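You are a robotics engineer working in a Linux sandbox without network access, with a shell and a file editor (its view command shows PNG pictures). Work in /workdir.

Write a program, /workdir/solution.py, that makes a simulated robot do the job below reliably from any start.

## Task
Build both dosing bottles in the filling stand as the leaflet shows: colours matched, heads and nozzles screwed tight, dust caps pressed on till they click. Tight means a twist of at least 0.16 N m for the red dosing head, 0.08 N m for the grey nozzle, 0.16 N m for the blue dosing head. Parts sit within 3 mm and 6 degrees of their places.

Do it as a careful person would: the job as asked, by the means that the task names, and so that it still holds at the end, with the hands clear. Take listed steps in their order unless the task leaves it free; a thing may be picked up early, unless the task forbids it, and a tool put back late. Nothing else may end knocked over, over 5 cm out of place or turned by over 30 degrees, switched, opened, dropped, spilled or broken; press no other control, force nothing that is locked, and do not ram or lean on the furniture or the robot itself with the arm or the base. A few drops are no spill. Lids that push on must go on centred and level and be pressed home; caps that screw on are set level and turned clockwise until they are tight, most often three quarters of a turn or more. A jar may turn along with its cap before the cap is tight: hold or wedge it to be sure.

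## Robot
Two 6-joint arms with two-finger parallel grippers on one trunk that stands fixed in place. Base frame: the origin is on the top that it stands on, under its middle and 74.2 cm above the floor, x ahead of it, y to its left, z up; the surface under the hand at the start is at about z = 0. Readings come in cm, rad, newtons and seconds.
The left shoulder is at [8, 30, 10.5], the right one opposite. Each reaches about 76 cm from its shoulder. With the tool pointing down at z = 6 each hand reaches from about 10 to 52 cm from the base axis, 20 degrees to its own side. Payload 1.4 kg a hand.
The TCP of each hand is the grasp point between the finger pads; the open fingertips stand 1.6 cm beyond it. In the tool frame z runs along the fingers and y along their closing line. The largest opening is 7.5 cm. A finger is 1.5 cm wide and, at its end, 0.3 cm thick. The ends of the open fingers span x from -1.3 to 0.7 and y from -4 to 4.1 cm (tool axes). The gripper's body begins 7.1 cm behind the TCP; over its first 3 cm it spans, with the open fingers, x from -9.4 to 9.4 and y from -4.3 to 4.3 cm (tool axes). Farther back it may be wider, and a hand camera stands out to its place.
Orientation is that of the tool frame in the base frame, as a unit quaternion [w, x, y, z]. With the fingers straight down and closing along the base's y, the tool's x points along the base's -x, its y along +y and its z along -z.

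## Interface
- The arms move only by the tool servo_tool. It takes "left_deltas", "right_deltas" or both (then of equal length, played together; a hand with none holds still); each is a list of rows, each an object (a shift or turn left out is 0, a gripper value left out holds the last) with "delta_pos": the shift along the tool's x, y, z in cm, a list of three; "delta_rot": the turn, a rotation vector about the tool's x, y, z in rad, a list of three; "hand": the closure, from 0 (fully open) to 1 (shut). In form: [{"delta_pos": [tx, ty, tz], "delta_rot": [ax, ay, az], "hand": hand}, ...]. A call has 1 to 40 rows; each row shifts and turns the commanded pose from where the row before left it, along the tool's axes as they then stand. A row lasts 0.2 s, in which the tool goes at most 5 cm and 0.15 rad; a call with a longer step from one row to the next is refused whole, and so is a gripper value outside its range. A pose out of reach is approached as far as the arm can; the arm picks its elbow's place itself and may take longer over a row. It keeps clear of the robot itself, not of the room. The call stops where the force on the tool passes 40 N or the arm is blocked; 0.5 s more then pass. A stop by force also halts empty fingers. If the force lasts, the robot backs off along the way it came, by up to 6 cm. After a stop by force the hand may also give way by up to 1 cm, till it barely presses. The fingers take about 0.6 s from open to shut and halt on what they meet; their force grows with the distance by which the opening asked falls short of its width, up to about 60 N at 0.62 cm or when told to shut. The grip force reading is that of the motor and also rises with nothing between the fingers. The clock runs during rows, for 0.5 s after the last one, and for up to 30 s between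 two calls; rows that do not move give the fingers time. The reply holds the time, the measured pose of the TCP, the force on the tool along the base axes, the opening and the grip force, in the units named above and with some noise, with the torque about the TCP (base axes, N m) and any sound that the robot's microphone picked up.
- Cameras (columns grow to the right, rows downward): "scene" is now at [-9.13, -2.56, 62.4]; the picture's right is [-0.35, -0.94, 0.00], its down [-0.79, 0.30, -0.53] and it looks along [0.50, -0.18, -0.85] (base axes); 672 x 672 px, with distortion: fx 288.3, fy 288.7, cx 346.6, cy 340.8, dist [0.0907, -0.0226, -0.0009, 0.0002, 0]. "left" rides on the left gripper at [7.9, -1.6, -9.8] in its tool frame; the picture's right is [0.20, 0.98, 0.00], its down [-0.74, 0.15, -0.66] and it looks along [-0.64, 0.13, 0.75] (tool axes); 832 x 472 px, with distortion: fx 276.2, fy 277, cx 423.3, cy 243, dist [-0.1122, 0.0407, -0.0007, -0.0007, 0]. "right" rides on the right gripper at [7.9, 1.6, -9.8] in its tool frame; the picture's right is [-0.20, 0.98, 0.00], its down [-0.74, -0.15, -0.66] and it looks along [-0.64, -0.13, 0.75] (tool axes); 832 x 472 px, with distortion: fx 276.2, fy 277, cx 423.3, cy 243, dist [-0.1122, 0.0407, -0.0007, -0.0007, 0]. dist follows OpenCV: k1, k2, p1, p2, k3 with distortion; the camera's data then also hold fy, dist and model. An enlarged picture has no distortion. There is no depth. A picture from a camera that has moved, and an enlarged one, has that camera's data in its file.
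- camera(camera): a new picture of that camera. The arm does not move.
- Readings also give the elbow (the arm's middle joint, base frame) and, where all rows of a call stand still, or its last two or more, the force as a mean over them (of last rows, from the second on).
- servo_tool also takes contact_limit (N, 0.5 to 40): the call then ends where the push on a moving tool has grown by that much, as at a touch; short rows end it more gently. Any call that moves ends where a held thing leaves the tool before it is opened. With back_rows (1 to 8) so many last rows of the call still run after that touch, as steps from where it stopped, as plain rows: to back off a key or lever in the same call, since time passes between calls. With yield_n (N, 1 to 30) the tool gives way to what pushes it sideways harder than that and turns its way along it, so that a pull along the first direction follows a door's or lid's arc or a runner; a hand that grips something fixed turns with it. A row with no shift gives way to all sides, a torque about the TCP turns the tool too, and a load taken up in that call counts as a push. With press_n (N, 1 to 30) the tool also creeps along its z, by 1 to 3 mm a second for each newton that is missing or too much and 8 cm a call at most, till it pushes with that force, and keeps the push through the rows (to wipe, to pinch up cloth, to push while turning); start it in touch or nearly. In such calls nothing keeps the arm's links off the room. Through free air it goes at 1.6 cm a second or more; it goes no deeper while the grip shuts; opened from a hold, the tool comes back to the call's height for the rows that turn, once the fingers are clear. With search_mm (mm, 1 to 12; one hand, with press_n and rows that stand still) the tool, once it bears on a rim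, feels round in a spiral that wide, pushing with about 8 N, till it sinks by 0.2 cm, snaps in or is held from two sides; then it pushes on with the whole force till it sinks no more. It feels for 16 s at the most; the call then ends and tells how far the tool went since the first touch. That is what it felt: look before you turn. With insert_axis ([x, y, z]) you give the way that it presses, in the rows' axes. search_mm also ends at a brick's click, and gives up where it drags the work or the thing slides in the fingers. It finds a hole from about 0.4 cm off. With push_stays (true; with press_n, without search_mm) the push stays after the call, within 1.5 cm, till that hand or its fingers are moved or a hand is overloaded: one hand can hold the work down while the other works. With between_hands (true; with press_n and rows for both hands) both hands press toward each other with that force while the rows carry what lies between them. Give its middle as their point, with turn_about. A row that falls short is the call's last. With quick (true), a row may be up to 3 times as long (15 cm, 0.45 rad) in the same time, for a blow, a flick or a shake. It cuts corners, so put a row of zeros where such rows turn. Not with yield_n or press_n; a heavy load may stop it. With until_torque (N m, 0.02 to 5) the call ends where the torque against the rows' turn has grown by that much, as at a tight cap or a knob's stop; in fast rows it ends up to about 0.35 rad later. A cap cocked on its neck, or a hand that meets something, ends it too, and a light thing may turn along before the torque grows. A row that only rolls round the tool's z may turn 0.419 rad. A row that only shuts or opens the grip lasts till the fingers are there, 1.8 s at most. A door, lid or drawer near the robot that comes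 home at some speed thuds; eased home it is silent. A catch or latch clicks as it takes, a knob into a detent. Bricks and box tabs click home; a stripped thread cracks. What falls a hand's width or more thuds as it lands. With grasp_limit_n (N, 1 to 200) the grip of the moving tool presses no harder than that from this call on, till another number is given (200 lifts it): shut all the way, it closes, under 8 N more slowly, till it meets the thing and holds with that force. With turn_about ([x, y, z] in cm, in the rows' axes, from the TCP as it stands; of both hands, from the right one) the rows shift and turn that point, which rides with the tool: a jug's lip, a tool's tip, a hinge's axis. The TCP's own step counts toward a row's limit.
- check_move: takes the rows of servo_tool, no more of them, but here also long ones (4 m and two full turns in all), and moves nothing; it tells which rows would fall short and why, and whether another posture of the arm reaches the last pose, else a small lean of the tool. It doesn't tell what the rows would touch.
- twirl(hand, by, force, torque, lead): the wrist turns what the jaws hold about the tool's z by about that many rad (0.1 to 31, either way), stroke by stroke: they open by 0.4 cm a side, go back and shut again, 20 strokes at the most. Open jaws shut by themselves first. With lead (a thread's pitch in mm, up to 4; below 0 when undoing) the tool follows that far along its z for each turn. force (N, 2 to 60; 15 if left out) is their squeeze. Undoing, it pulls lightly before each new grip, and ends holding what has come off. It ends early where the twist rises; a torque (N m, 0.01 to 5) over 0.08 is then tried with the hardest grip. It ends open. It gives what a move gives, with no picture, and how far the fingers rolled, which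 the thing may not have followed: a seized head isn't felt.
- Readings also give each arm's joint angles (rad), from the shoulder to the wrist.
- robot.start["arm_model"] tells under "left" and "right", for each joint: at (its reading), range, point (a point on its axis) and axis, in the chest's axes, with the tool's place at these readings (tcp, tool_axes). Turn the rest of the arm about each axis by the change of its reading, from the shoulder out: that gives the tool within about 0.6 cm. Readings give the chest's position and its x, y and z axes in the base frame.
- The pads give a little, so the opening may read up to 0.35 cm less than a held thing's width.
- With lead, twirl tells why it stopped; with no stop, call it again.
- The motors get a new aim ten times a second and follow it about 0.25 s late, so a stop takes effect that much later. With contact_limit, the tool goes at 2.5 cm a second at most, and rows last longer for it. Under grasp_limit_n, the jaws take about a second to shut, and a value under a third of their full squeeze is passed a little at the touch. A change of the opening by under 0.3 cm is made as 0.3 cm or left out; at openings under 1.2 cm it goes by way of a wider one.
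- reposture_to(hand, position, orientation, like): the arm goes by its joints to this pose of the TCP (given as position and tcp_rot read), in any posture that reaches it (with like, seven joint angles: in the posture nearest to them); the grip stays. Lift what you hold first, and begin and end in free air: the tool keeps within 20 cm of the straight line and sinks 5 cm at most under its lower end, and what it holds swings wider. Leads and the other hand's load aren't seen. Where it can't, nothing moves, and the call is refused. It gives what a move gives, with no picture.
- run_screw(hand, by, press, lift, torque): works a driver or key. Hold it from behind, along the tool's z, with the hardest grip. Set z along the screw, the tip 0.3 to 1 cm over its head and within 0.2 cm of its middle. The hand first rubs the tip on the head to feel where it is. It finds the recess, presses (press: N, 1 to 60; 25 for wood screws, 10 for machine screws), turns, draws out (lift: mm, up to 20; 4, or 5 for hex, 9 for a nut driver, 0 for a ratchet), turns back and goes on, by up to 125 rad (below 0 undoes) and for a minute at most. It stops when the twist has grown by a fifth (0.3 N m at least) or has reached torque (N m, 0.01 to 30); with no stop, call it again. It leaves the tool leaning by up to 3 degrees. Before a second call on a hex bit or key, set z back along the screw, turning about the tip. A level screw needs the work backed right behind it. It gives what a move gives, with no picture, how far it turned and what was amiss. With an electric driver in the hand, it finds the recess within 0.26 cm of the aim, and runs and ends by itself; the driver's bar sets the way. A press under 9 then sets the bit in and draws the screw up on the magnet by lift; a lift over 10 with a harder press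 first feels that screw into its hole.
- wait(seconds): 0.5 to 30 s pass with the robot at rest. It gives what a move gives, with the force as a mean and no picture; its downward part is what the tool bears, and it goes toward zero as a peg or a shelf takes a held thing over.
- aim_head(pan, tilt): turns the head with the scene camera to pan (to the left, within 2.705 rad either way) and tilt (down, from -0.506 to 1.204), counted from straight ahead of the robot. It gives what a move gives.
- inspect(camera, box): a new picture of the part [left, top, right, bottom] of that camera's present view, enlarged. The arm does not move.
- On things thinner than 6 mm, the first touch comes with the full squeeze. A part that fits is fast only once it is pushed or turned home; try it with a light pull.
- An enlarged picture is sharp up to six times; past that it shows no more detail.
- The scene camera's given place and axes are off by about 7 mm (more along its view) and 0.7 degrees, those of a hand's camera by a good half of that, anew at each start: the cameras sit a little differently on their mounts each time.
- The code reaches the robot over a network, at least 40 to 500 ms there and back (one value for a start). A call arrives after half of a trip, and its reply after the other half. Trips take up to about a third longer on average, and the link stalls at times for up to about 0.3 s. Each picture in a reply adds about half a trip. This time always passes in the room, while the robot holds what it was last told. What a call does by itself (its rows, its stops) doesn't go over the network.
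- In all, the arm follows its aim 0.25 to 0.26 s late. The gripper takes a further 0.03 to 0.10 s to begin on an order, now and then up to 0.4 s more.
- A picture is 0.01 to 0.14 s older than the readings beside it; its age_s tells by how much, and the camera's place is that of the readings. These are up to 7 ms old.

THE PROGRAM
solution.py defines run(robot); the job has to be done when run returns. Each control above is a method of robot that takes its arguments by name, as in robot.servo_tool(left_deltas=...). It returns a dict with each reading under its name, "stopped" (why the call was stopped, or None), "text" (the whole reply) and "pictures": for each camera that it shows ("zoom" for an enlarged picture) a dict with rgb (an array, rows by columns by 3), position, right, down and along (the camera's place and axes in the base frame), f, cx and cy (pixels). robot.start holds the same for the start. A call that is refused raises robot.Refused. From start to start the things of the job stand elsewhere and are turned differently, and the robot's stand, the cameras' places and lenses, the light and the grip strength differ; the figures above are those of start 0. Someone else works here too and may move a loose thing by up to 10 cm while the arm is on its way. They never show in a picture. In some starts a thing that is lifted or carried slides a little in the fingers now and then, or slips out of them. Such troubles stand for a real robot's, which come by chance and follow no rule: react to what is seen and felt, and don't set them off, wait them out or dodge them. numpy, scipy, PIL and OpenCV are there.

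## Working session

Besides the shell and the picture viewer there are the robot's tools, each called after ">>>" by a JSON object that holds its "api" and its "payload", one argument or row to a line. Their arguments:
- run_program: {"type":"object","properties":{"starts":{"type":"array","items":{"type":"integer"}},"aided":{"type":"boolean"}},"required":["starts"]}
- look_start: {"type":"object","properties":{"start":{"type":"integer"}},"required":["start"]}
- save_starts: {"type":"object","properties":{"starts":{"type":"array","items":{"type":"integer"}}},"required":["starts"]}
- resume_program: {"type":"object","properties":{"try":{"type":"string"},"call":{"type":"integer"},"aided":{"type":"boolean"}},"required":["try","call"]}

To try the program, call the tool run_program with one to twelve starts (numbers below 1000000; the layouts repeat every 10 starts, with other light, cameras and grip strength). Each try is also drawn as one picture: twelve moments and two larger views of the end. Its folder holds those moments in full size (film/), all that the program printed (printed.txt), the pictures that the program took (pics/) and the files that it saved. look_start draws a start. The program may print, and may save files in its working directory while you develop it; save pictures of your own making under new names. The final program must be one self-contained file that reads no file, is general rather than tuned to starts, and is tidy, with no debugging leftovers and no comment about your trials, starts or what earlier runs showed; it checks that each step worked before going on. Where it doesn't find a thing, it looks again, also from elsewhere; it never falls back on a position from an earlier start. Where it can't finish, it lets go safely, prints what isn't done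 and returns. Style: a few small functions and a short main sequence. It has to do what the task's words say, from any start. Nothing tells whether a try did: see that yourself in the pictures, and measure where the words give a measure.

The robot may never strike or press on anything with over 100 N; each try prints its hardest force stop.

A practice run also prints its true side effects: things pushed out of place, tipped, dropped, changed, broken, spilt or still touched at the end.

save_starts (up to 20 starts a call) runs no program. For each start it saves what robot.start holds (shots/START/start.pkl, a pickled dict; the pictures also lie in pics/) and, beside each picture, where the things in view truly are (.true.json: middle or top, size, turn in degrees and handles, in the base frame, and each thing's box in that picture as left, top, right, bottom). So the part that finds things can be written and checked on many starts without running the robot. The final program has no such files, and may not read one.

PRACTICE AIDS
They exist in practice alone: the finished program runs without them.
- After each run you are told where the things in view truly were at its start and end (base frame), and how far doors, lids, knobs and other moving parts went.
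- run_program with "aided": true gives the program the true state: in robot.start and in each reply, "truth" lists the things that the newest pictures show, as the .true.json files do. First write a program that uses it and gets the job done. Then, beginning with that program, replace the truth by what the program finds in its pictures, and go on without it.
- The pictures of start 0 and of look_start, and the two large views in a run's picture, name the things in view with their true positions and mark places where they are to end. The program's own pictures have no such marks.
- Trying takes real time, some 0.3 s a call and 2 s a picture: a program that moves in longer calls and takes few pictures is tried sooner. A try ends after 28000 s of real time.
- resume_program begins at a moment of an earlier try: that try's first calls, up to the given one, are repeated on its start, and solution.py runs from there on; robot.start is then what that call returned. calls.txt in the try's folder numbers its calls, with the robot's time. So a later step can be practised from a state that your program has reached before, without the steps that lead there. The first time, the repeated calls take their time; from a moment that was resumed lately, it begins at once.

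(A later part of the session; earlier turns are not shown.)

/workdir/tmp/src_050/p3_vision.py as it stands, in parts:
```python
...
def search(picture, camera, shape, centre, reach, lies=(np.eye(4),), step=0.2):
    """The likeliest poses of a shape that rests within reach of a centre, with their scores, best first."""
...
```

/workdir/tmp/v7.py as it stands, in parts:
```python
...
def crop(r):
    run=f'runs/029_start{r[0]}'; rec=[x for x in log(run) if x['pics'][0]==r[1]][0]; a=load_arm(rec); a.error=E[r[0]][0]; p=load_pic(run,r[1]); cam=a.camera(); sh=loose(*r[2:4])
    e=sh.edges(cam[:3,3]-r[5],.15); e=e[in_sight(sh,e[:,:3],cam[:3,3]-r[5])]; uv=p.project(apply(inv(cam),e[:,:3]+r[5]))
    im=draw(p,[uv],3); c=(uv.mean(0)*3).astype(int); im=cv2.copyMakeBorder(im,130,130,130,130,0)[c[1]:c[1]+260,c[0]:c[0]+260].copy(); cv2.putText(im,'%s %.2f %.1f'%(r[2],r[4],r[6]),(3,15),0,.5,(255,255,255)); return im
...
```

```bash
cd /workdir && cat solution.py | sed -n 860,1290p
```

```text
            arm.travel(shift(1.5 * Z) @ goal, obstacles, OPEN)
            arm.move(goal, learn=True)
            return arm.picture()
    return None


def sweep(arm, stops, height, lean):
    """Pictures of all the table before an arm, each with the joint angles at which it was taken."""
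    views = []
    for angle in np.linspace(1.3, -1.3, stops) * np.sign(arm.foot[1, 3]):
        arm.travel(outward(arm, 15, angle, height, lean), UNSURVEYED, OPEN)
        views.append((arm.picture(), arm.q))
    return views


def stand_candidates(picture, camera, centre, reach):
    return search(picture, camera, Stand(), centre * [1, 1, 0], reach, ANY_YAW, 0.45)


def find_stand(arm, views):
    """The stand's pose as the arm's readings have it, seen first in a sweep and then from right above; or None."""
    found = [hit for picture, q in views
             for hit in stand_candidates(picture, arm.camera(q=q), arm.hand(q)[:3, 3], 32)]
    for _, pose in sorted(found, key=lambda hit: -hit[0])[:3]:
        for roll in (0, 0.9, -0.9):
            picture = view(arm, pose[:3, 3], 16, 0.1, roll, UNSURVEYED)
            for score, closer in stand_candidates(picture, arm.camera(), pose[:3, 3], 6) if picture else ():
                if score > 0.35:
                    return closer
    return None


def follow_stand(bench, arm):
    """Looks whether the stand is still in its place, and finds it anew if it is not."""
    for roll in (0, 0.9, -0.9):
        picture = view(arm, bench.stand.place, 20, 0.35, roll, bench.obstacles(stray=10))
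        if not picture:
            continue
        if arm.fit([bench.stand, *map(bench.stack, bench.built)], picture).matches[0] > 0.45:
            return
        for _, pose in stand_candidates(picture, arm.camera(), bench.stand.place, 12):
            fit = arm.fit([Thing(Stand(), pose, (0.4, 0.4, 0, 0, 0, 0.06))], picture)
            if fit.matches[0] > 0.45:
                bench.stand.pose = fit.pose(0, fit.state)
                return


def calibrate(bench, arm, seen):
    """Learns an arm's errors from many views of the stand, which it has just seen at this pose."""
    arm.error[FOOT] = untwist(inv(arm.foot) @ bench.stand.pose @ inv(seen) @ arm.foot)
    arm.look_at([bench.stand], arm.picture())
    good = 0
    for aside, distance, lean, roll in ((0, 15, 0.15, 0), (-5, 13, 0, 0.9), (0, 13, 0, 1.6), (0, 15, 0.3, 1.2),
                                        (0, 19, 0.45, 0), (0, 15, 0.3, -1.2), (0, 13, 0, -1.6), (5, 13, 0, -0.9),
                                        (13, 17, 0.1, 0), (-13, 17, 0.1, 0), (0, 13, -0.15, 0)):
        point = apply(arm.facing(bench.stand.place, roll), aside * Y)
        picture = view(arm, point, distance, lean, roll, UNSURVEYED)
        good += bool(picture and arm.look_at([bench.stand], picture))
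    if good < 5:
        raise Trouble(f"the {arm.side} arm could not be calibrated")


def loose_shape(colour, kind):
    return lathe(colour, ("holder", 0), ("pin", 0)) if kind == "pin" else lathe(colour, (kind, 0))


def likeliest(shape, views, centre, reach, taken):
    """The place near a centre, off the places taken, at which the views agree best on a shape, and its score."""
    found = [(score, pose[:3, 3]) for picture, camera in views
             for score, pose in search(picture, camera, shape, centre * [1, 1, 0] + TRAY * Z, reach)
             if all(norm((pose[:3, 3] - place)[:2]) > radius + 0.5 for place, radius, _ in taken)]
    if not found:
        return centre, 0
    scores, places = map(np.array, zip(*found))
    support = (norm(places[:, None] - places, axis=2) < 1.2) * scores ** 2
    best = support[support.sum(1).argmax()]
    return best @ places / best.sum(), np.sqrt(best.sum())


def identify(bench, colour, views, centre):
    """Places a kit's loose parts anew, the most distinct ones first; gives the score of the least certain."""
    kinds = [kind for kind in ("bottle", "head", "cap", "guide", "collar", "pin", "nozzle")
             if kind not in bench.built[colour]]
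    for kind in kinds:
        bench.loose.pop((colour, kind), None)
    scores = []
    for kind in kinds:
        shape = loose_shape(colour, kind)
        place, score = likeliest(shape, views, centre, 15 + 2 * len(views), bench.obstacles())
        scores.append(score)
        if score > 0.265:
            bench.loose[colour, kind] = Thing(shape, shift(place))
    return min(scores)


def survey(bench, arm, colour, centre):
    """Looks round a place from several sides, till all loose parts of one colour's kit are made out clearly."""
    obstacles = bench.obstacles(stray=10) + ([] if bench.built[colour] else UNSURVEYED)
    views = []
    for out, aside, roll in ((0, 0, 0), (0, 0, 1.2), (0, 0, -1.2), (0, 0, 0), (-6, 7, 0), (-6, -7, 0),
                             (5, -9, 0.6), (5, 9, -0.6)):
        picture = view(arm, apply(arm.facing(centre), np.array([out, aside, 0])), 13, 0.1, roll, obstacles)
        if not picture:
            continue
        views.append((picture, arm.camera()))
        score = identify(bench, colour, views, centre)
        if not bench.built[colour]:
            places = [thing.place for key, thing in bench.loose.items() if key[0] == colour]
            centre = bench.trays[colour] = np.mean(places or [centre], axis=0)
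        if len(views) >= 3 and score > 0.23 * np.sqrt(len(views)):
            return


def spot_kit(bench, colour, views):
    """Roughly where a colour's kit lies, by its coloured parts; or None."""
    places = []
    for kind, least in (("head", 0.3), ("cap", 0.5)):
        place, score = likeliest(lathe(colour, (kind, 0)), views, bench.stand.place, 45, bench.obstacles())
        if score > least:
            places.append(place)
    return np.mean(places, axis=0) if places else None


def take_kits(bench, arm, arms, views, seen):
    """Gives an arm the colours whose kit and pocket it reaches best; it is calibrated and surveys them."""
    for colour in [colour for colour in bench.built if colour not in bench.workers]:
        kit = spot_kit(bench, colour, [(picture, arm.camera(q=q)) for picture, q in views])
        if kit is None:
            continue
        reach = {other: max(other.polar(kit)[0], other.polar(bench.pocket(colour)[:3, 3])[0]) for other in arms}
        if reach[arm] < min(reach.values()) + 4:
            if arm not in bench.crew:
                calibrate(bench, arm, seen)
            bench.workers[colour] = arm
            survey(bench, arm, colour, kit)


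def set_up(bench, arms):
    """Lets one arm after the other look for the stand and the parts, if need be twice."""
    for arm in arms:
        arm.move(shift(2 * Z) @ arm.hand())
        park(arm, UNSURVEYED)
    for manner, arm in product([(7, 17, 0.12), (10, 14, 0.3)], arms):
        views = sweep(arm, *manner)
        seen = bench.stand.pose if arm in bench.crew else find_stand(arm, views)
        if seen is not None:
            if not bench.crew:
                bench.stand.pose = seen
            take_kits(bench, arm, arms, views, seen)
        park(arm, UNSURVEYED)
        if len(bench.workers) == len(bench.built):
            return
    raise Trouble("the stand or the parts were not found")


# ---------------------------------------------------------------- handling the parts

LEANS = 0.18, 0, 0.32, 0.45, 0.55, -0.12
ROLLS = np.arange(-1.5, 1.6, 0.125)
MARGINS = 1.0, 0.6, 0.3, 0.05
FIRM, SLIPPED = (0.06, 0.02, 0.08, 0.005, 0.009, 0), (0.3, 0.03, 0.5, 0.01, 0.15, 0)
NUDGES = [(0, 0), (0, 0), (0.12, 0), (-0.12, 0), (0, 0.1), (0, -0.1), (0.24, 0), (-0.24, 0)]
TORQUES = {"head": 0.16, "nozzle": 0.08}


def clearance(kind):
    """The opening with which the fingers pass a part."""
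    return min(PARTS[kind].width + 2.4, OPEN)


def holds(arm, kind):
    return abs(arm.opening - PARTS[kind].width) < 0.3


def gripping(arm, point, lean, roll):
    """The hand's pose with its pads at a point."""
    return arm.facing(point, roll) @ pointing(lean) @ shift(-PAD)


def choose_grip(bench, arm, colour, kind, rolls):
    """The lean and roll with which the hand gets at a loose part."""
    point = bench.loose[colour, kind].place + PARTS[kind].grip * Z
    others = bench.obstacles(but=[(colour, kind)])
    for margin, lean, roll in product(MARGINS, LEANS, rolls):
        grasp = gripping(arm, point, lean, roll)
        if arm.tips(grasp) == 0 and arm.lack(grasp, others, margin, [clearance(kind)]) <= 0:
            if arm.allows([shift(8 * Z) @ grasp, grasp], margin):
                return lean, roll
    raise Trouble(f"the hand cannot get at the {kind}")


def sight(bench, arm, colour, kind, wide, reach):
    """Measures where a loose part is; it has to be within reach of where it was last seen."""
    thing = bench.loose[colour, kind]
    for score, pose in search(wide, arm.camera(), thing.shape, thing.place, reach, step=0.1)[:1]:
        seen = Thing(thing.shape, shift(pose[:3, 3]), (0.2, 0.2, 0.02, 0.005, 0.005, 0))
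        zoom = arm.zoom(wide, girth(seen.pose, seen.shape.radius, 0, seen.shape.height))
        if score > 0.15 and arm.look_at([seen], wide, zoom):
            bench.loose[colour, kind] = seen
            return
    raise Trouble(f"the {kind} is not where it was")


def check_neighbours(bench, arm, colour, place, wide):
    """Makes sure that no part has been moved near a place since the kit was last surveyed."""
    for kind in PARTS:
        if (colour, kind) in bench.loose:
            shape = bench.loose[colour, kind].shape
            if likeliest(shape, [(wide, arm.camera())], place, 7, bench.obstacles())[1] > 0.34:
                raise Trouble(f"the {kind} has been moved")


def pick(bench, arm, colour, kind, rolls, wary):
    """Takes a loose part, looking at it from above and once more between the fingers."""
    if (colour, kind) not in bench.loose:
        raise Trouble(f"the {kind} was not found")
    part = PARTS[kind]
    lean, roll = choose_grip(bench, arm, colour, kind, rolls)

    def grasp(above=0):
        return gripping(arm, bench.loose[colour, kind].place + (part.grip + above) * Z, lean, roll)

    arm.travel(arm.over(grasp(), bench.obstacles(stray=3), 1.7), bench.obstacles(stray=10), clearance(kind))
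    wide = arm.picture()
    sight(bench, arm, colour, kind, wide, 1.5)
    if wary:
        check_neighbours(bench, arm, colour, bench.loose[colour, kind].place, wide)
    arm.move(grasp(max(arm.hand()[2, 3] - grasp()[2, 3] - 1, 2)), 0.6)
    arm.move(grasp(0.5), 0.6, learn=True)
    sight(bench, arm, colour, kind, arm.picture(), 1.0)
    arm.move(grasp(), 0.25)
    if arm.hand()[2, 3] > grasp(0.5)[2, 3]:
        raise Trouble(f"the fingers do not get down beside the {kind}")
    arm.settle(apply(grasp(), PAD), within=0.07)
    arm.grip(part.squeeze)
    if not holds(arm, kind):
        raise Trouble(f"the {kind} was missed")
    arm.taken_from = arm.facing(bench.loose.pop((colour, kind)).place, roll)
    pose = inv(arm.hand()) @ arm.taken_from
    pose[1, 3] = 0
    arm.held = Thing(lathe(colour, (kind, 0)), pose, held=True, pivot=part.grip)
    arm.move(shift(2.5 * Z) @ arm.hand(), 0.5)


def look_at_stack(bench, arm, colour, kind):
    """Measures how the part lies in the hand and where the stack is; gives the stack's pose."""
    if not holds(arm, kind):
        arm.held = None
        raise Trouble(f"the {kind} has slipped out")
    stack, wide, held = bench.stack(colour), arm.picture(), arm.held
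    region = girth(arm.hand() @ held.pose, held.shape.radius, 0, held.shape.height)
    zoom = arm.zoom(wide, np.vstack([region, girth(stack.pose, 2, PARTS[kind].enters - 1.5)]))
    fits = []
    for held.spread in (FIRM, SLIPPED):
        fits.append(arm.fit([held, stack, *bench.around(colour)], wide, zoom))
    fit = fits[bool(fits[1].matches[0] > fits[0].matches[0] + 0.06)]
    if fit.matches[0] < 0.5 or fit.matches[1 if bench.built[colour] else 2] < 0.22:
        raise Trouble(f"the {kind} or its place cannot be made out")
    fit.accept()
    return stack.pose


def insert(bench, arm, colour, kind, rolls):
    """Carries the held part over its stack and lowers it till it rests; where it catches, tries beside."""
    part, axis = PARTS[kind], bench.pocket(colour)

    def holding(height, roll):
        return arm.facing(apply(axis, height * Z), roll) @ inv(arm.held.pose)

    top = max(bench.stack(colour).shape.height + 1.3, Stand.TOP + 2.5)
    for margin, roll in product(MARGINS, sorted(rolls, key=lambda roll: arm.tips(holding(part.enters, roll)))):
        if (arm.lack(holding(part.rests, roll), bench.obstacles(but=[colour])[3:], margin) <= 0
                and arm.allows([holding(top, roll), holding(part.rests, roll)], margin)):
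            break
    else:
        raise Trouble(f"the hand cannot bring the {kind} to its place")
    arm.travel(holding(top, roll), bench.obstacles(stray=10))
    for out, aside in NUDGES:
        arm.get_in_step(anyway=True)
        axis = look_at_stack(bench, arm, colour, kind)
        arm.glide(line(arm.hand(), holding(top - 0.7, roll), 0.4)
                  + line(holding(top - 0.7, roll), holding(part.enters + 0.4, roll), 0.4), learn=True)
        axis = look_at_stack(bench, arm, colour, kind)
        axis = shift(arm.facing(axis[:3, 3], roll)[:3, :2] @ [out, aside]) @ axis
        foot = arm.held.place
        arm.settle(apply(axis, part.enters * Z) - 0.33 * arm.dip_way(foot)[0], foot, height=0.15)
        arm.dip(foot, apply(arm.hand(), foot)[2] - part.enters + 0.55)
        if apply(arm.hand(), foot)[2] < part.enters - 0.25:
            arm.move(holding(part.rests - 0.25, roll), 0.3)
            if apply(arm.hand(), foot)[2] < part.rests + 0.3:
                return
        arm.move(holding(top, roll), 0.5)
    raise Trouble(f"the {kind} does not go into its place")


def screw(bench, arm, colour, kind):
    """Turns a part clockwise, stroke by stroke, till the twist is well over the torque asked for.

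    The bottle turns along in its pocket unless it is pressed down, so the press grows with the twist.
    """
    part, axis = PARTS[kind], bench.stack(colour).pose
    height, idle, press, tight = part.rests + part.grip, [0.05, 0.05], 9, 0

    def turning(height, rolls):
        return [gripping(arm, apply(axis, height * Z), lean, roll) for roll in rolls]

    arm.release()
    for span, lean in product((1.5, 1.0, 0.6), (0, 0.1, 0.2)):
        poses = turning(height + 0.3, np.linspace(span, -span, 5))
        if max(map(arm.tips, poses)) == 0 and arm.allows(poses):
            break
    arm.move(turning(height, [arm.roll()])[0], 0.6)
    for _ in range(int(15 / span)):
        arm.get_in_step(anyway=True)
        arm.glide(turning(height, [*np.arange(arm.roll(), span, 0.125), span]))
        arm.settle(apply(axis, height * Z), within=0.07, height=0.15)
        arm.grip(part.squeeze)
        if not holds(arm, kind):
            raise Trouble(f"the {kind} is not where it was put")
        for rolls in np.array_split(np.arange(span, -span, -0.1) - 0.1, round(span * 2.5)):
            arm.glide(turning(apply(arm.hand(), PAD)[2], rolls), press=press)
            twist_gain = arm.moment[2] - np.median(idle)
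            if twist_gain < 0.07:
                idle.append(arm.moment[2])
            elif twist_gain < TORQUES[kind] + 0.07:
                press = min(press + 4, 21)
            else:
                tight += 1
            if tight == 2:
                return arm.release()
        arm.release()
        height = max(height - 0.15 * span * (part.rests - part.home), part.home + part.grip)
    raise Trouble(f"the {kind} does not get tight")


def press_on(bench, arm, colour):
    """Presses the cap down firmly, harder still if it has not clicked, and lets go; if need be grips it first."""
    part, clicked = PARTS["cap"], False
    if not arm.held:
        point = apply(bench.stack(colour).pose, (part.rests + part.grip) * Z)
        arm.move(gripping(arm, point, LEANS[0], 0), 0.4)
        arm.settle(point, within=0.07, height=0.15)
        arm.grip(part.squeeze)
    with suppress(Trouble):
        for force in range(8, 33, 3):
            if holds(arm, "cap") and (force <= 20 or not clicked):
                arm.glide([arm.hand()] * 2, press=force)
                clicked |= "snap" in arm.heard or "click" in arm.heard
    arm.release()
    if not clicked:
        raise Trouble("the cap does not click")


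def is_seated(bench, arm, colour, kind, height, roll=0):
    """Opens, raises and rolls the hand, and checks in a picture that a part sits upright at a height of its stack."""
    stack, shape = bench.stack(colour), lathe(colour, (kind, 0))
    seat = stack.pose @ shift(height * Z)
    top = max(seat[2, 3] + shape.height, stack.shape.height)
    arm.release()
    arm.move(arm.over(arm.hand() @ turn(roll * Z), [(stack.place, 2, top)], 0.6), 0.6)
    wide = arm.picture()
    zoom = arm.zoom(wide, girth(seat, 2, -1, shape.height))
    fit = arm.fit([Thing(shape, seat, (0.08, 0.08, 0.3, 0.03, 0.03, 0)), stack, *bench.around(colour)], wide, zoom)
    change = fit.change(0)
    return fit.matches[0] > 0.45 and abs(change[:3]).max() < 0.4 and norm(change[3:]) < 0.12


def free_hand(bench, arm):
    """Puts a part that is still held back where it came from, and raises the open hand."""
    if arm.held and arm.opening > 0.2:
        back = arm.taken_from @ inv(arm.held.pose)
        arm.travel(shift(2 * Z) @ back, bench.obstacles())
        arm.settle(apply(arm.taken_from, 2 * Z), arm.held.place)
        arm.move(back, 0.3)
    arm.release()
    arm.move(arm.over(arm.hand(), bench.obstacles(stray=10)), 0.6)


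def put_on(bench, arm, colour, kind):
    """Brings a part to its place; after a mishap it looks round again and tries with the hand turned otherwise."""
    for attempt, liking in enumerate((0, 0, 0, 0.8, -0.8, 1.5)):
        rolls = sorted(ROLLS, key=lambda roll: abs(roll - liking))
        try:
            pick(bench, arm, colour, kind, rolls, wary=attempt < 2)
            return insert(bench, arm, colour, kind, rolls)
        except Trouble as trouble:
            print(f"{colour} bottle: {trouble}")
            lost_over_stack = not arm.held and norm((arm.hand() - bench.pocket(colour))[:2, 3]) < 2
            if lost_over_stack and is_seated(bench, arm, colour, kind, PARTS[kind].rests):
                return None
            free_hand(bench, arm)
            follow_stand(bench, arm)
            survey(bench, arm, colour, bench.trays[colour])
    raise Trouble(f"the {kind} could not be put on")


def fasten(bench, arm, colour, kind):
    """Makes the part that has just been put on fast, in the way of its kind, and checks how it sits."""
    to_press = kind == "cap"
    for roll in (0, 0.5, -1):
        with suppress(Trouble):
            if kind in TORQUES:
                screw(bench, arm, colour, kind)
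            if to_press:
                press_on(bench, arm, colour)
                to_press = False
            if is_seated(bench, arm, colour, kind, PARTS[kind].home, roll):
                return
    raise Trouble(f"the {kind} does not sit as it should")


def run(robot):
    arms = [Arm(robot, side) for side in ("right", "left")]
    bench, steps = Bench(), list(product(PARTS, Stand.POCKETS))
    try:
        set_up(bench, arms)
        while steps:
            kind, colour = steps[0]
            put_on(bench, bench.workers[colour], colour, kind)
            fasten(bench, bench.workers[colour], colour, kind)
            bench.note_built(colour, kind)
            steps.pop(0)
            if len(bench.crew) > 1:
                park(bench.workers[colour], bench.obstacles(stray=10))
    except (Trouble, robot.Refused) as trouble:
        print(f"Stopped: {trouble}. Not done:", ", ".join(f"{colour} {kind}" for kind, colour in steps))
    for arm in bench.crew:
        with suppress(Trouble, robot.Refused):
            free_hand(bench, arm)
            park(arm, bench.obstacles(stray=10))
```

```bash
cd /workdir && wc -l runs/050_start211/calls.txt && ls runs/050_start211/pics | wc -l && ls runs/050_start211/pics | head -30 && head -5 runs/050_start211/calls.txt | cut -c1-220
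```

```text
1290 runs/050_start211/calls.txt
392
000_left.json
000_left.png
000_right.json
000_right.png
000_scene.json
000_scene.png
014_right.json
014_right.png
018_right.json
018_right.png
022_right.json
022_right.png
026_right.json
026_right.png
030_right.json
030_right.png
034_right.json
034_right.png
038_right.json
038_right.png
045_right.json
045_right.png
046_right.json
046_right.png
053_right.json
053_right.png
059_right.json
059_right.png
065_right.json
065_right.png
1 0.9 s reposture_to
2 2.9 s servo_tool
3 4.0 s reposture_to
4 11.3 s servo_tool
5 12.4 s reposture_to
```

```bash
cd /workdir && awk '$2>330 && $2<640 && ($4=="camera"||$4=="inspect")' runs/050_start211/calls.txt | tr '\n' ';'; echo; ls runs/050_start211/pics | grep png | tr '\n' ' '
```

```text
169 333.5 s camera;174 341.3 s camera;179 350.6 s camera;184 359.7 s camera;189 367.8 s camera;194 377.3 s camera;199 388.8 s camera;204 402.0 s camera;210 422.4 s camera;211 423.0 s inspect;214 429.0 s camera;215 429.6 s inspect;225 449.7 s camera;226 450.2 s inspect;228 453.7 s camera;229 454.3 s inspect;240 472.2 s camera;241 472.9 s inspect;249 492.3 s camera;250 492.9 s inspect;253 498.9 s camera;254 499.5 s inspect;263 518.3 s camera;264 518.9 s inspect;266 522.2 s camera;267 522.8 s inspect;292 558.8 s camera;293 559.5 s inspect;308 584.1 s camera;309 584.7 s inspect;312 589.9 s camera;320 605.2 s camera;325 614.8 s camera;330 624.5 s camera;335 637.3 s camera;
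000_left.png 000_right.png 000_scene.png 014_right.png 018_right.png 022_right.png 026_right.png 030_right.png 034_right.png 038_right.png 045_right.png 046_right.png 053_right.png 059_right.png 065_right.png 071_right.png 077_right.png 083_right.png 089_right.png 095_right.png 101_right.png 1065_left.png 1066_zoom.png 1078_right.png 1079_zoom.png 107_right.png 1082_right.png 1083_zoom.png 1094_right.png 1095_zoom.png 1097_right.png 1098_zoom.png 113_right.png 119_right.png 1216_right.png 1217_zoom.png 1233_left.png 1234_zoom.png 1237_left.png 1238_zoom.png 1250_left.png 1251_zoom.png 1253_left.png 1254_zoom.png 125_right.png 1270_left.png 1271_zoom.png 1310_right.png 1311_zoom.png 1314_right.png 1315_zoom.png 131_right.png 1326_right.png 1327_zoom.png 1329_right.png 1330_zoom.png 1346_right.png 1347_zoom.png 137_left.png 140_left.png 144_left.png 147_left.png 151_left.png 154_left.png 157_left.png 163_left.png 164_left.png 170_left.png 175_left.png 181_left.png 186_left.png 192_left.png 197_left.png 203_left.png 208_left.png 214_left.png 219_left.png 224_left.png 230_left.png 235_left.png 241_left.png 248_left.png 249_zoom.png 252_left.png 253_zoom.png 264_left.png 265_zoom.png 267_left.png 268_zoom.png 280_left.png 281_zoom.png 290_right.png 291_zoom.png 294_right.png 295_zoom.png 305_right.png 306_zoom.png 308_right.png 309_zoom.png 335_right.png 336_zoom.png 352_left.png 353_zoom.png 356_left.png 365_left.png 370_left.png 375_left.png 381_left.png 385_left.png 386_zoom.png 389_left.png 390_zoom.png 405_left.png 406_zoom.png 408_left.png 409_zoom.png 420_left.png 421_zoom.png 436_right.png 437_zoom.png 440_right.png 441_zoom.png 455_right.png 456_zoom.png 458_right.png 459_zoom.png 486_right.png 487_zoom.png 494_left.png 495_zoom.png 498_left.png 499_zoom.png 509_left.png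 510_zoom.png 512_left.png 513_zoom.png 526_left.png 527_zoom.png 536_right.png 537_zoom.png 540_right.png 541_zoom.png 550_right.png 551_zoom.png 553_right.png 554_zoom.png 572_right.png 573_zoom.png 580_left.png 581_zoom.png 584_left.png 585_zoom.png 595_left.png 596_zoom.png 598_left.png 599_zoom.png 688_left.png 689_zoom.png 696_right.png 697_zoom.png 700_right.png 701_zoom.png 713_right.png 714_zoom.png 716_right.png 717_zoom.png 800_right.png 801_zoom.png 809_left.png 811_zoom.png 814_left.png 815_zoom.png 825_left.png 826_zoom.png 828_left.png 829_zoom.png 841_left.png 842_zoom.png 904_right.png 905_zoom.png 908_right.png 909_zoom.png 918_right.png 919_zoom.png 921_right.png 922_zoom.png 932_right.png 933_zoom.png 945_left.png 946_zoom.png 949_left.png 950_zoom.png 959_left.png 960_zoom.png 962_left.png 963_zoom.png 
```

```bash
cd /workdir && python3 - <<'E'
from PIL import Image, ImageDraw
r='runs/050_start211/pics/'
names=['235_left','241_left','248_left','252_left','352_left','353_zoom','356_left','370_left','385_left']
W=Image.new('RGB',(1800,3*340))
for i,n in enumerate(names):
    im=Image.open(r+n+'.png').convert('RGB').resize((600,340)); ImageDraw.Draw(im).text((5,5),n,fill=(255,255,0)); W.paste(im,((i%3)*600,(i//3)*340))
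W.save('tmp/m2.png')
# the last zooms of each run: red cap, blue cap
import glob,re
runs=sorted(glob.glob('runs/050*'))
W=Image.new('RGB',(1800,4*260))
for i,run in enumerate(runs):
    zs=sorted(glob.glob(run+'/pics/*_zoom.png'),key=lambda f:int(re.search(r'(\d+)_zoom',f).group(1)))
    ws=sorted([f for f in glob.glob(run+'/pics/*.png') if 'zoom' not in f],key=lambda f:int(re.search(r'/(\d+)_\w+.png',f).group(1)))
    im=Image.open(ws[-1]).convert('RGB').crop((150,60,680,400)).resize((400,260)); 
    z=Image.open(zs[-1]).convert('RGB'); w,h=z.size; z=z.crop((w//2-h*200//520,0,w//2+h*200//520,h)).resize((200,260))
    ImageDraw.Draw(im).text((5,5),run[-8:],fill=(255,255,0)); W.paste(im,((i%3)*600,(i//3)*260)); W.paste(z,((i%3)*600+400,(i//3)*260))
W.save('tmp/m3.png')
E
```

```text
(no output)
```

View /workdir/tmp/m2.png

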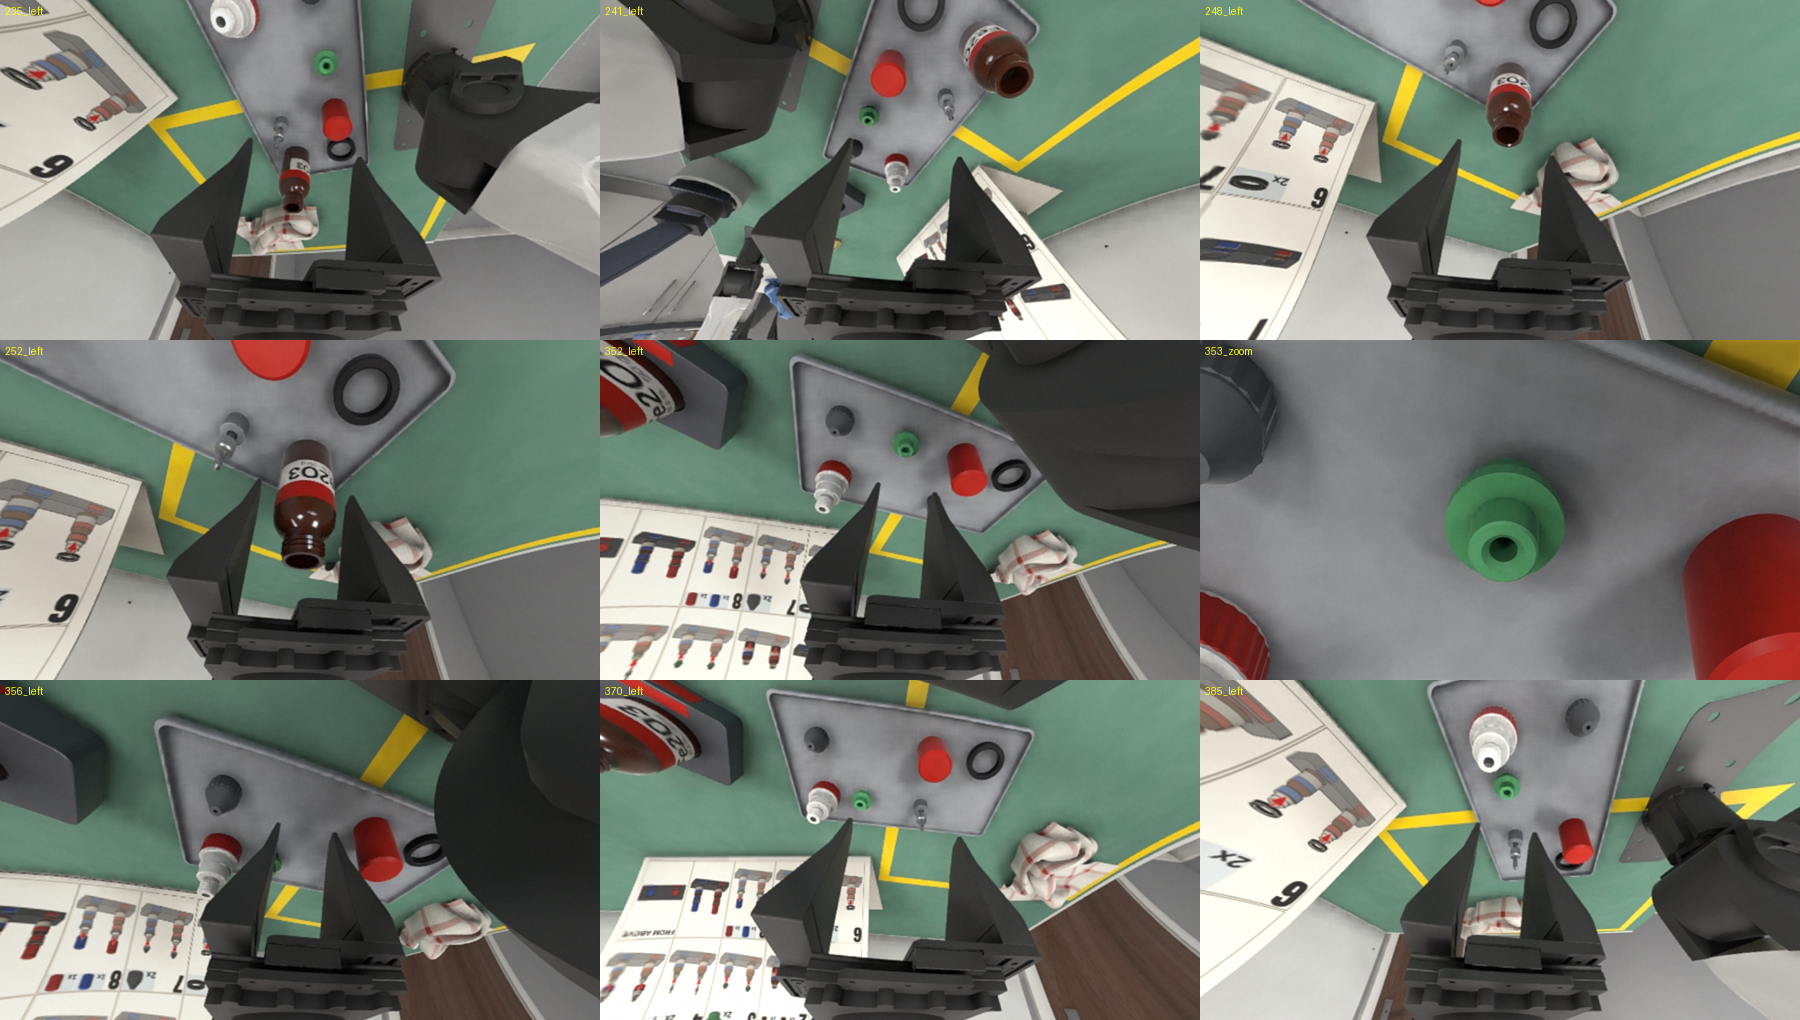

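View /workdir/tmp/m3.png

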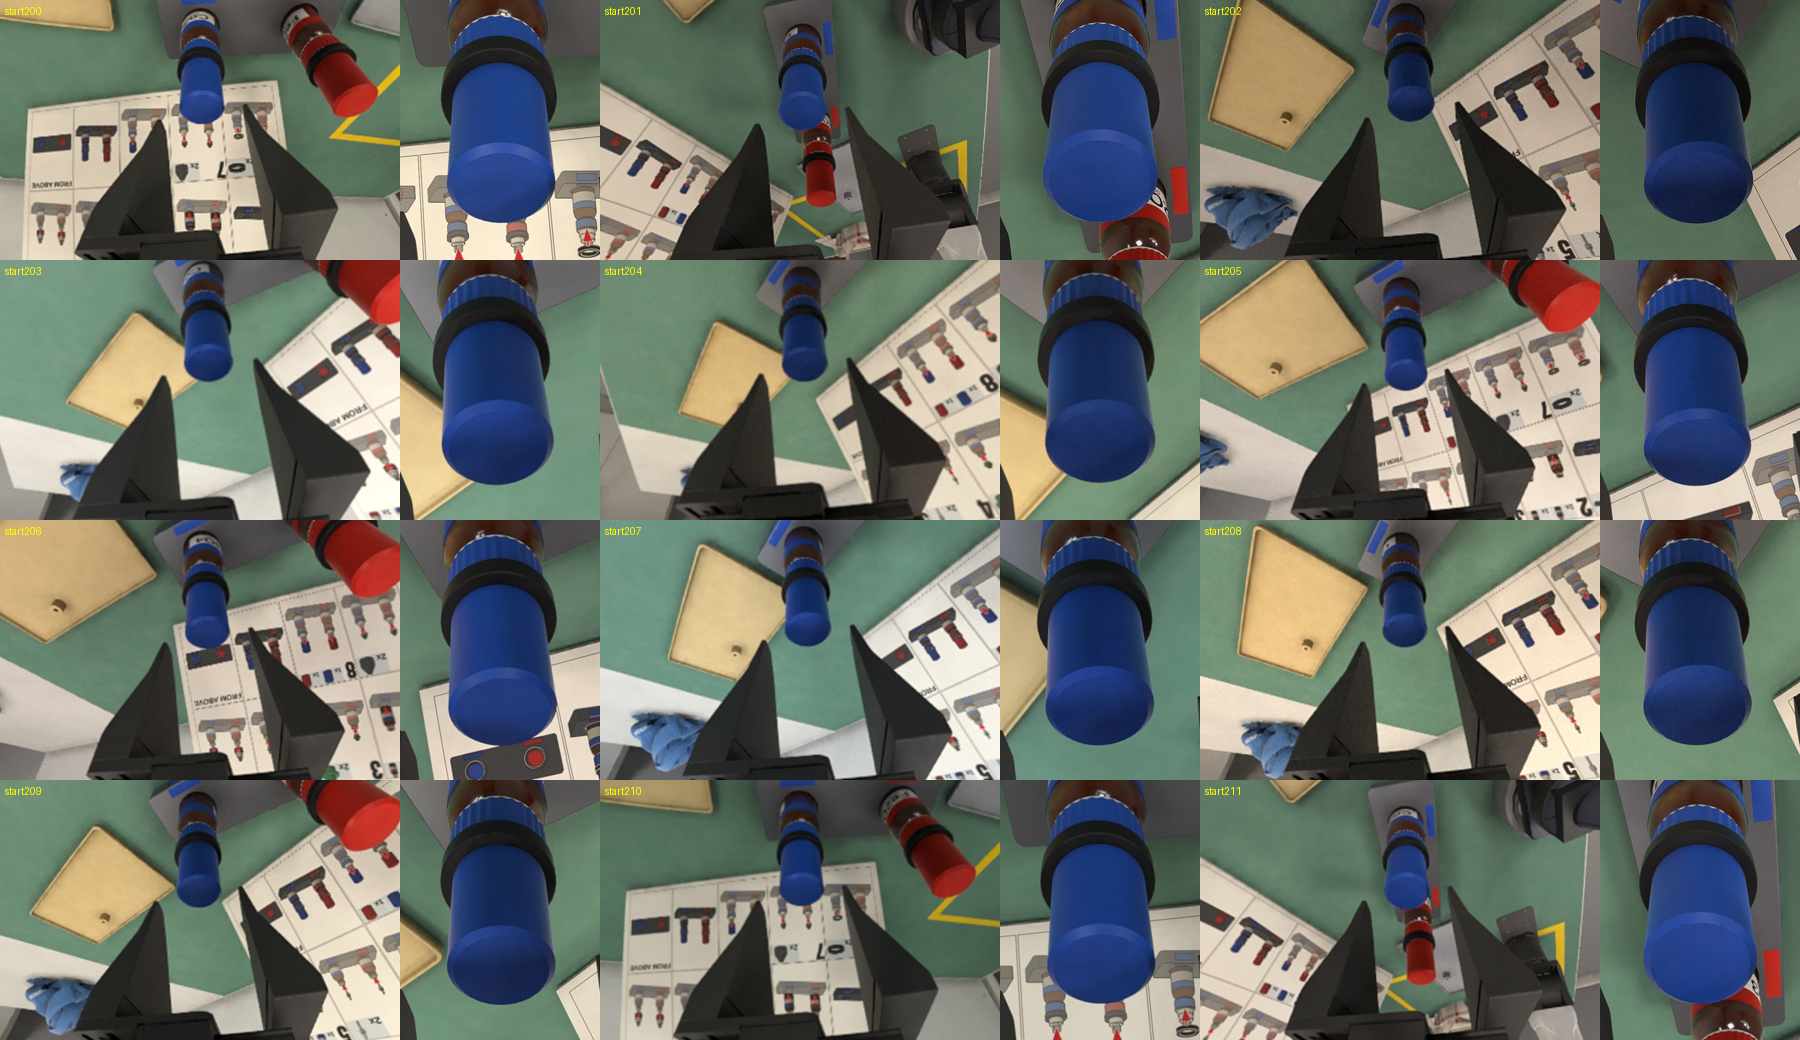

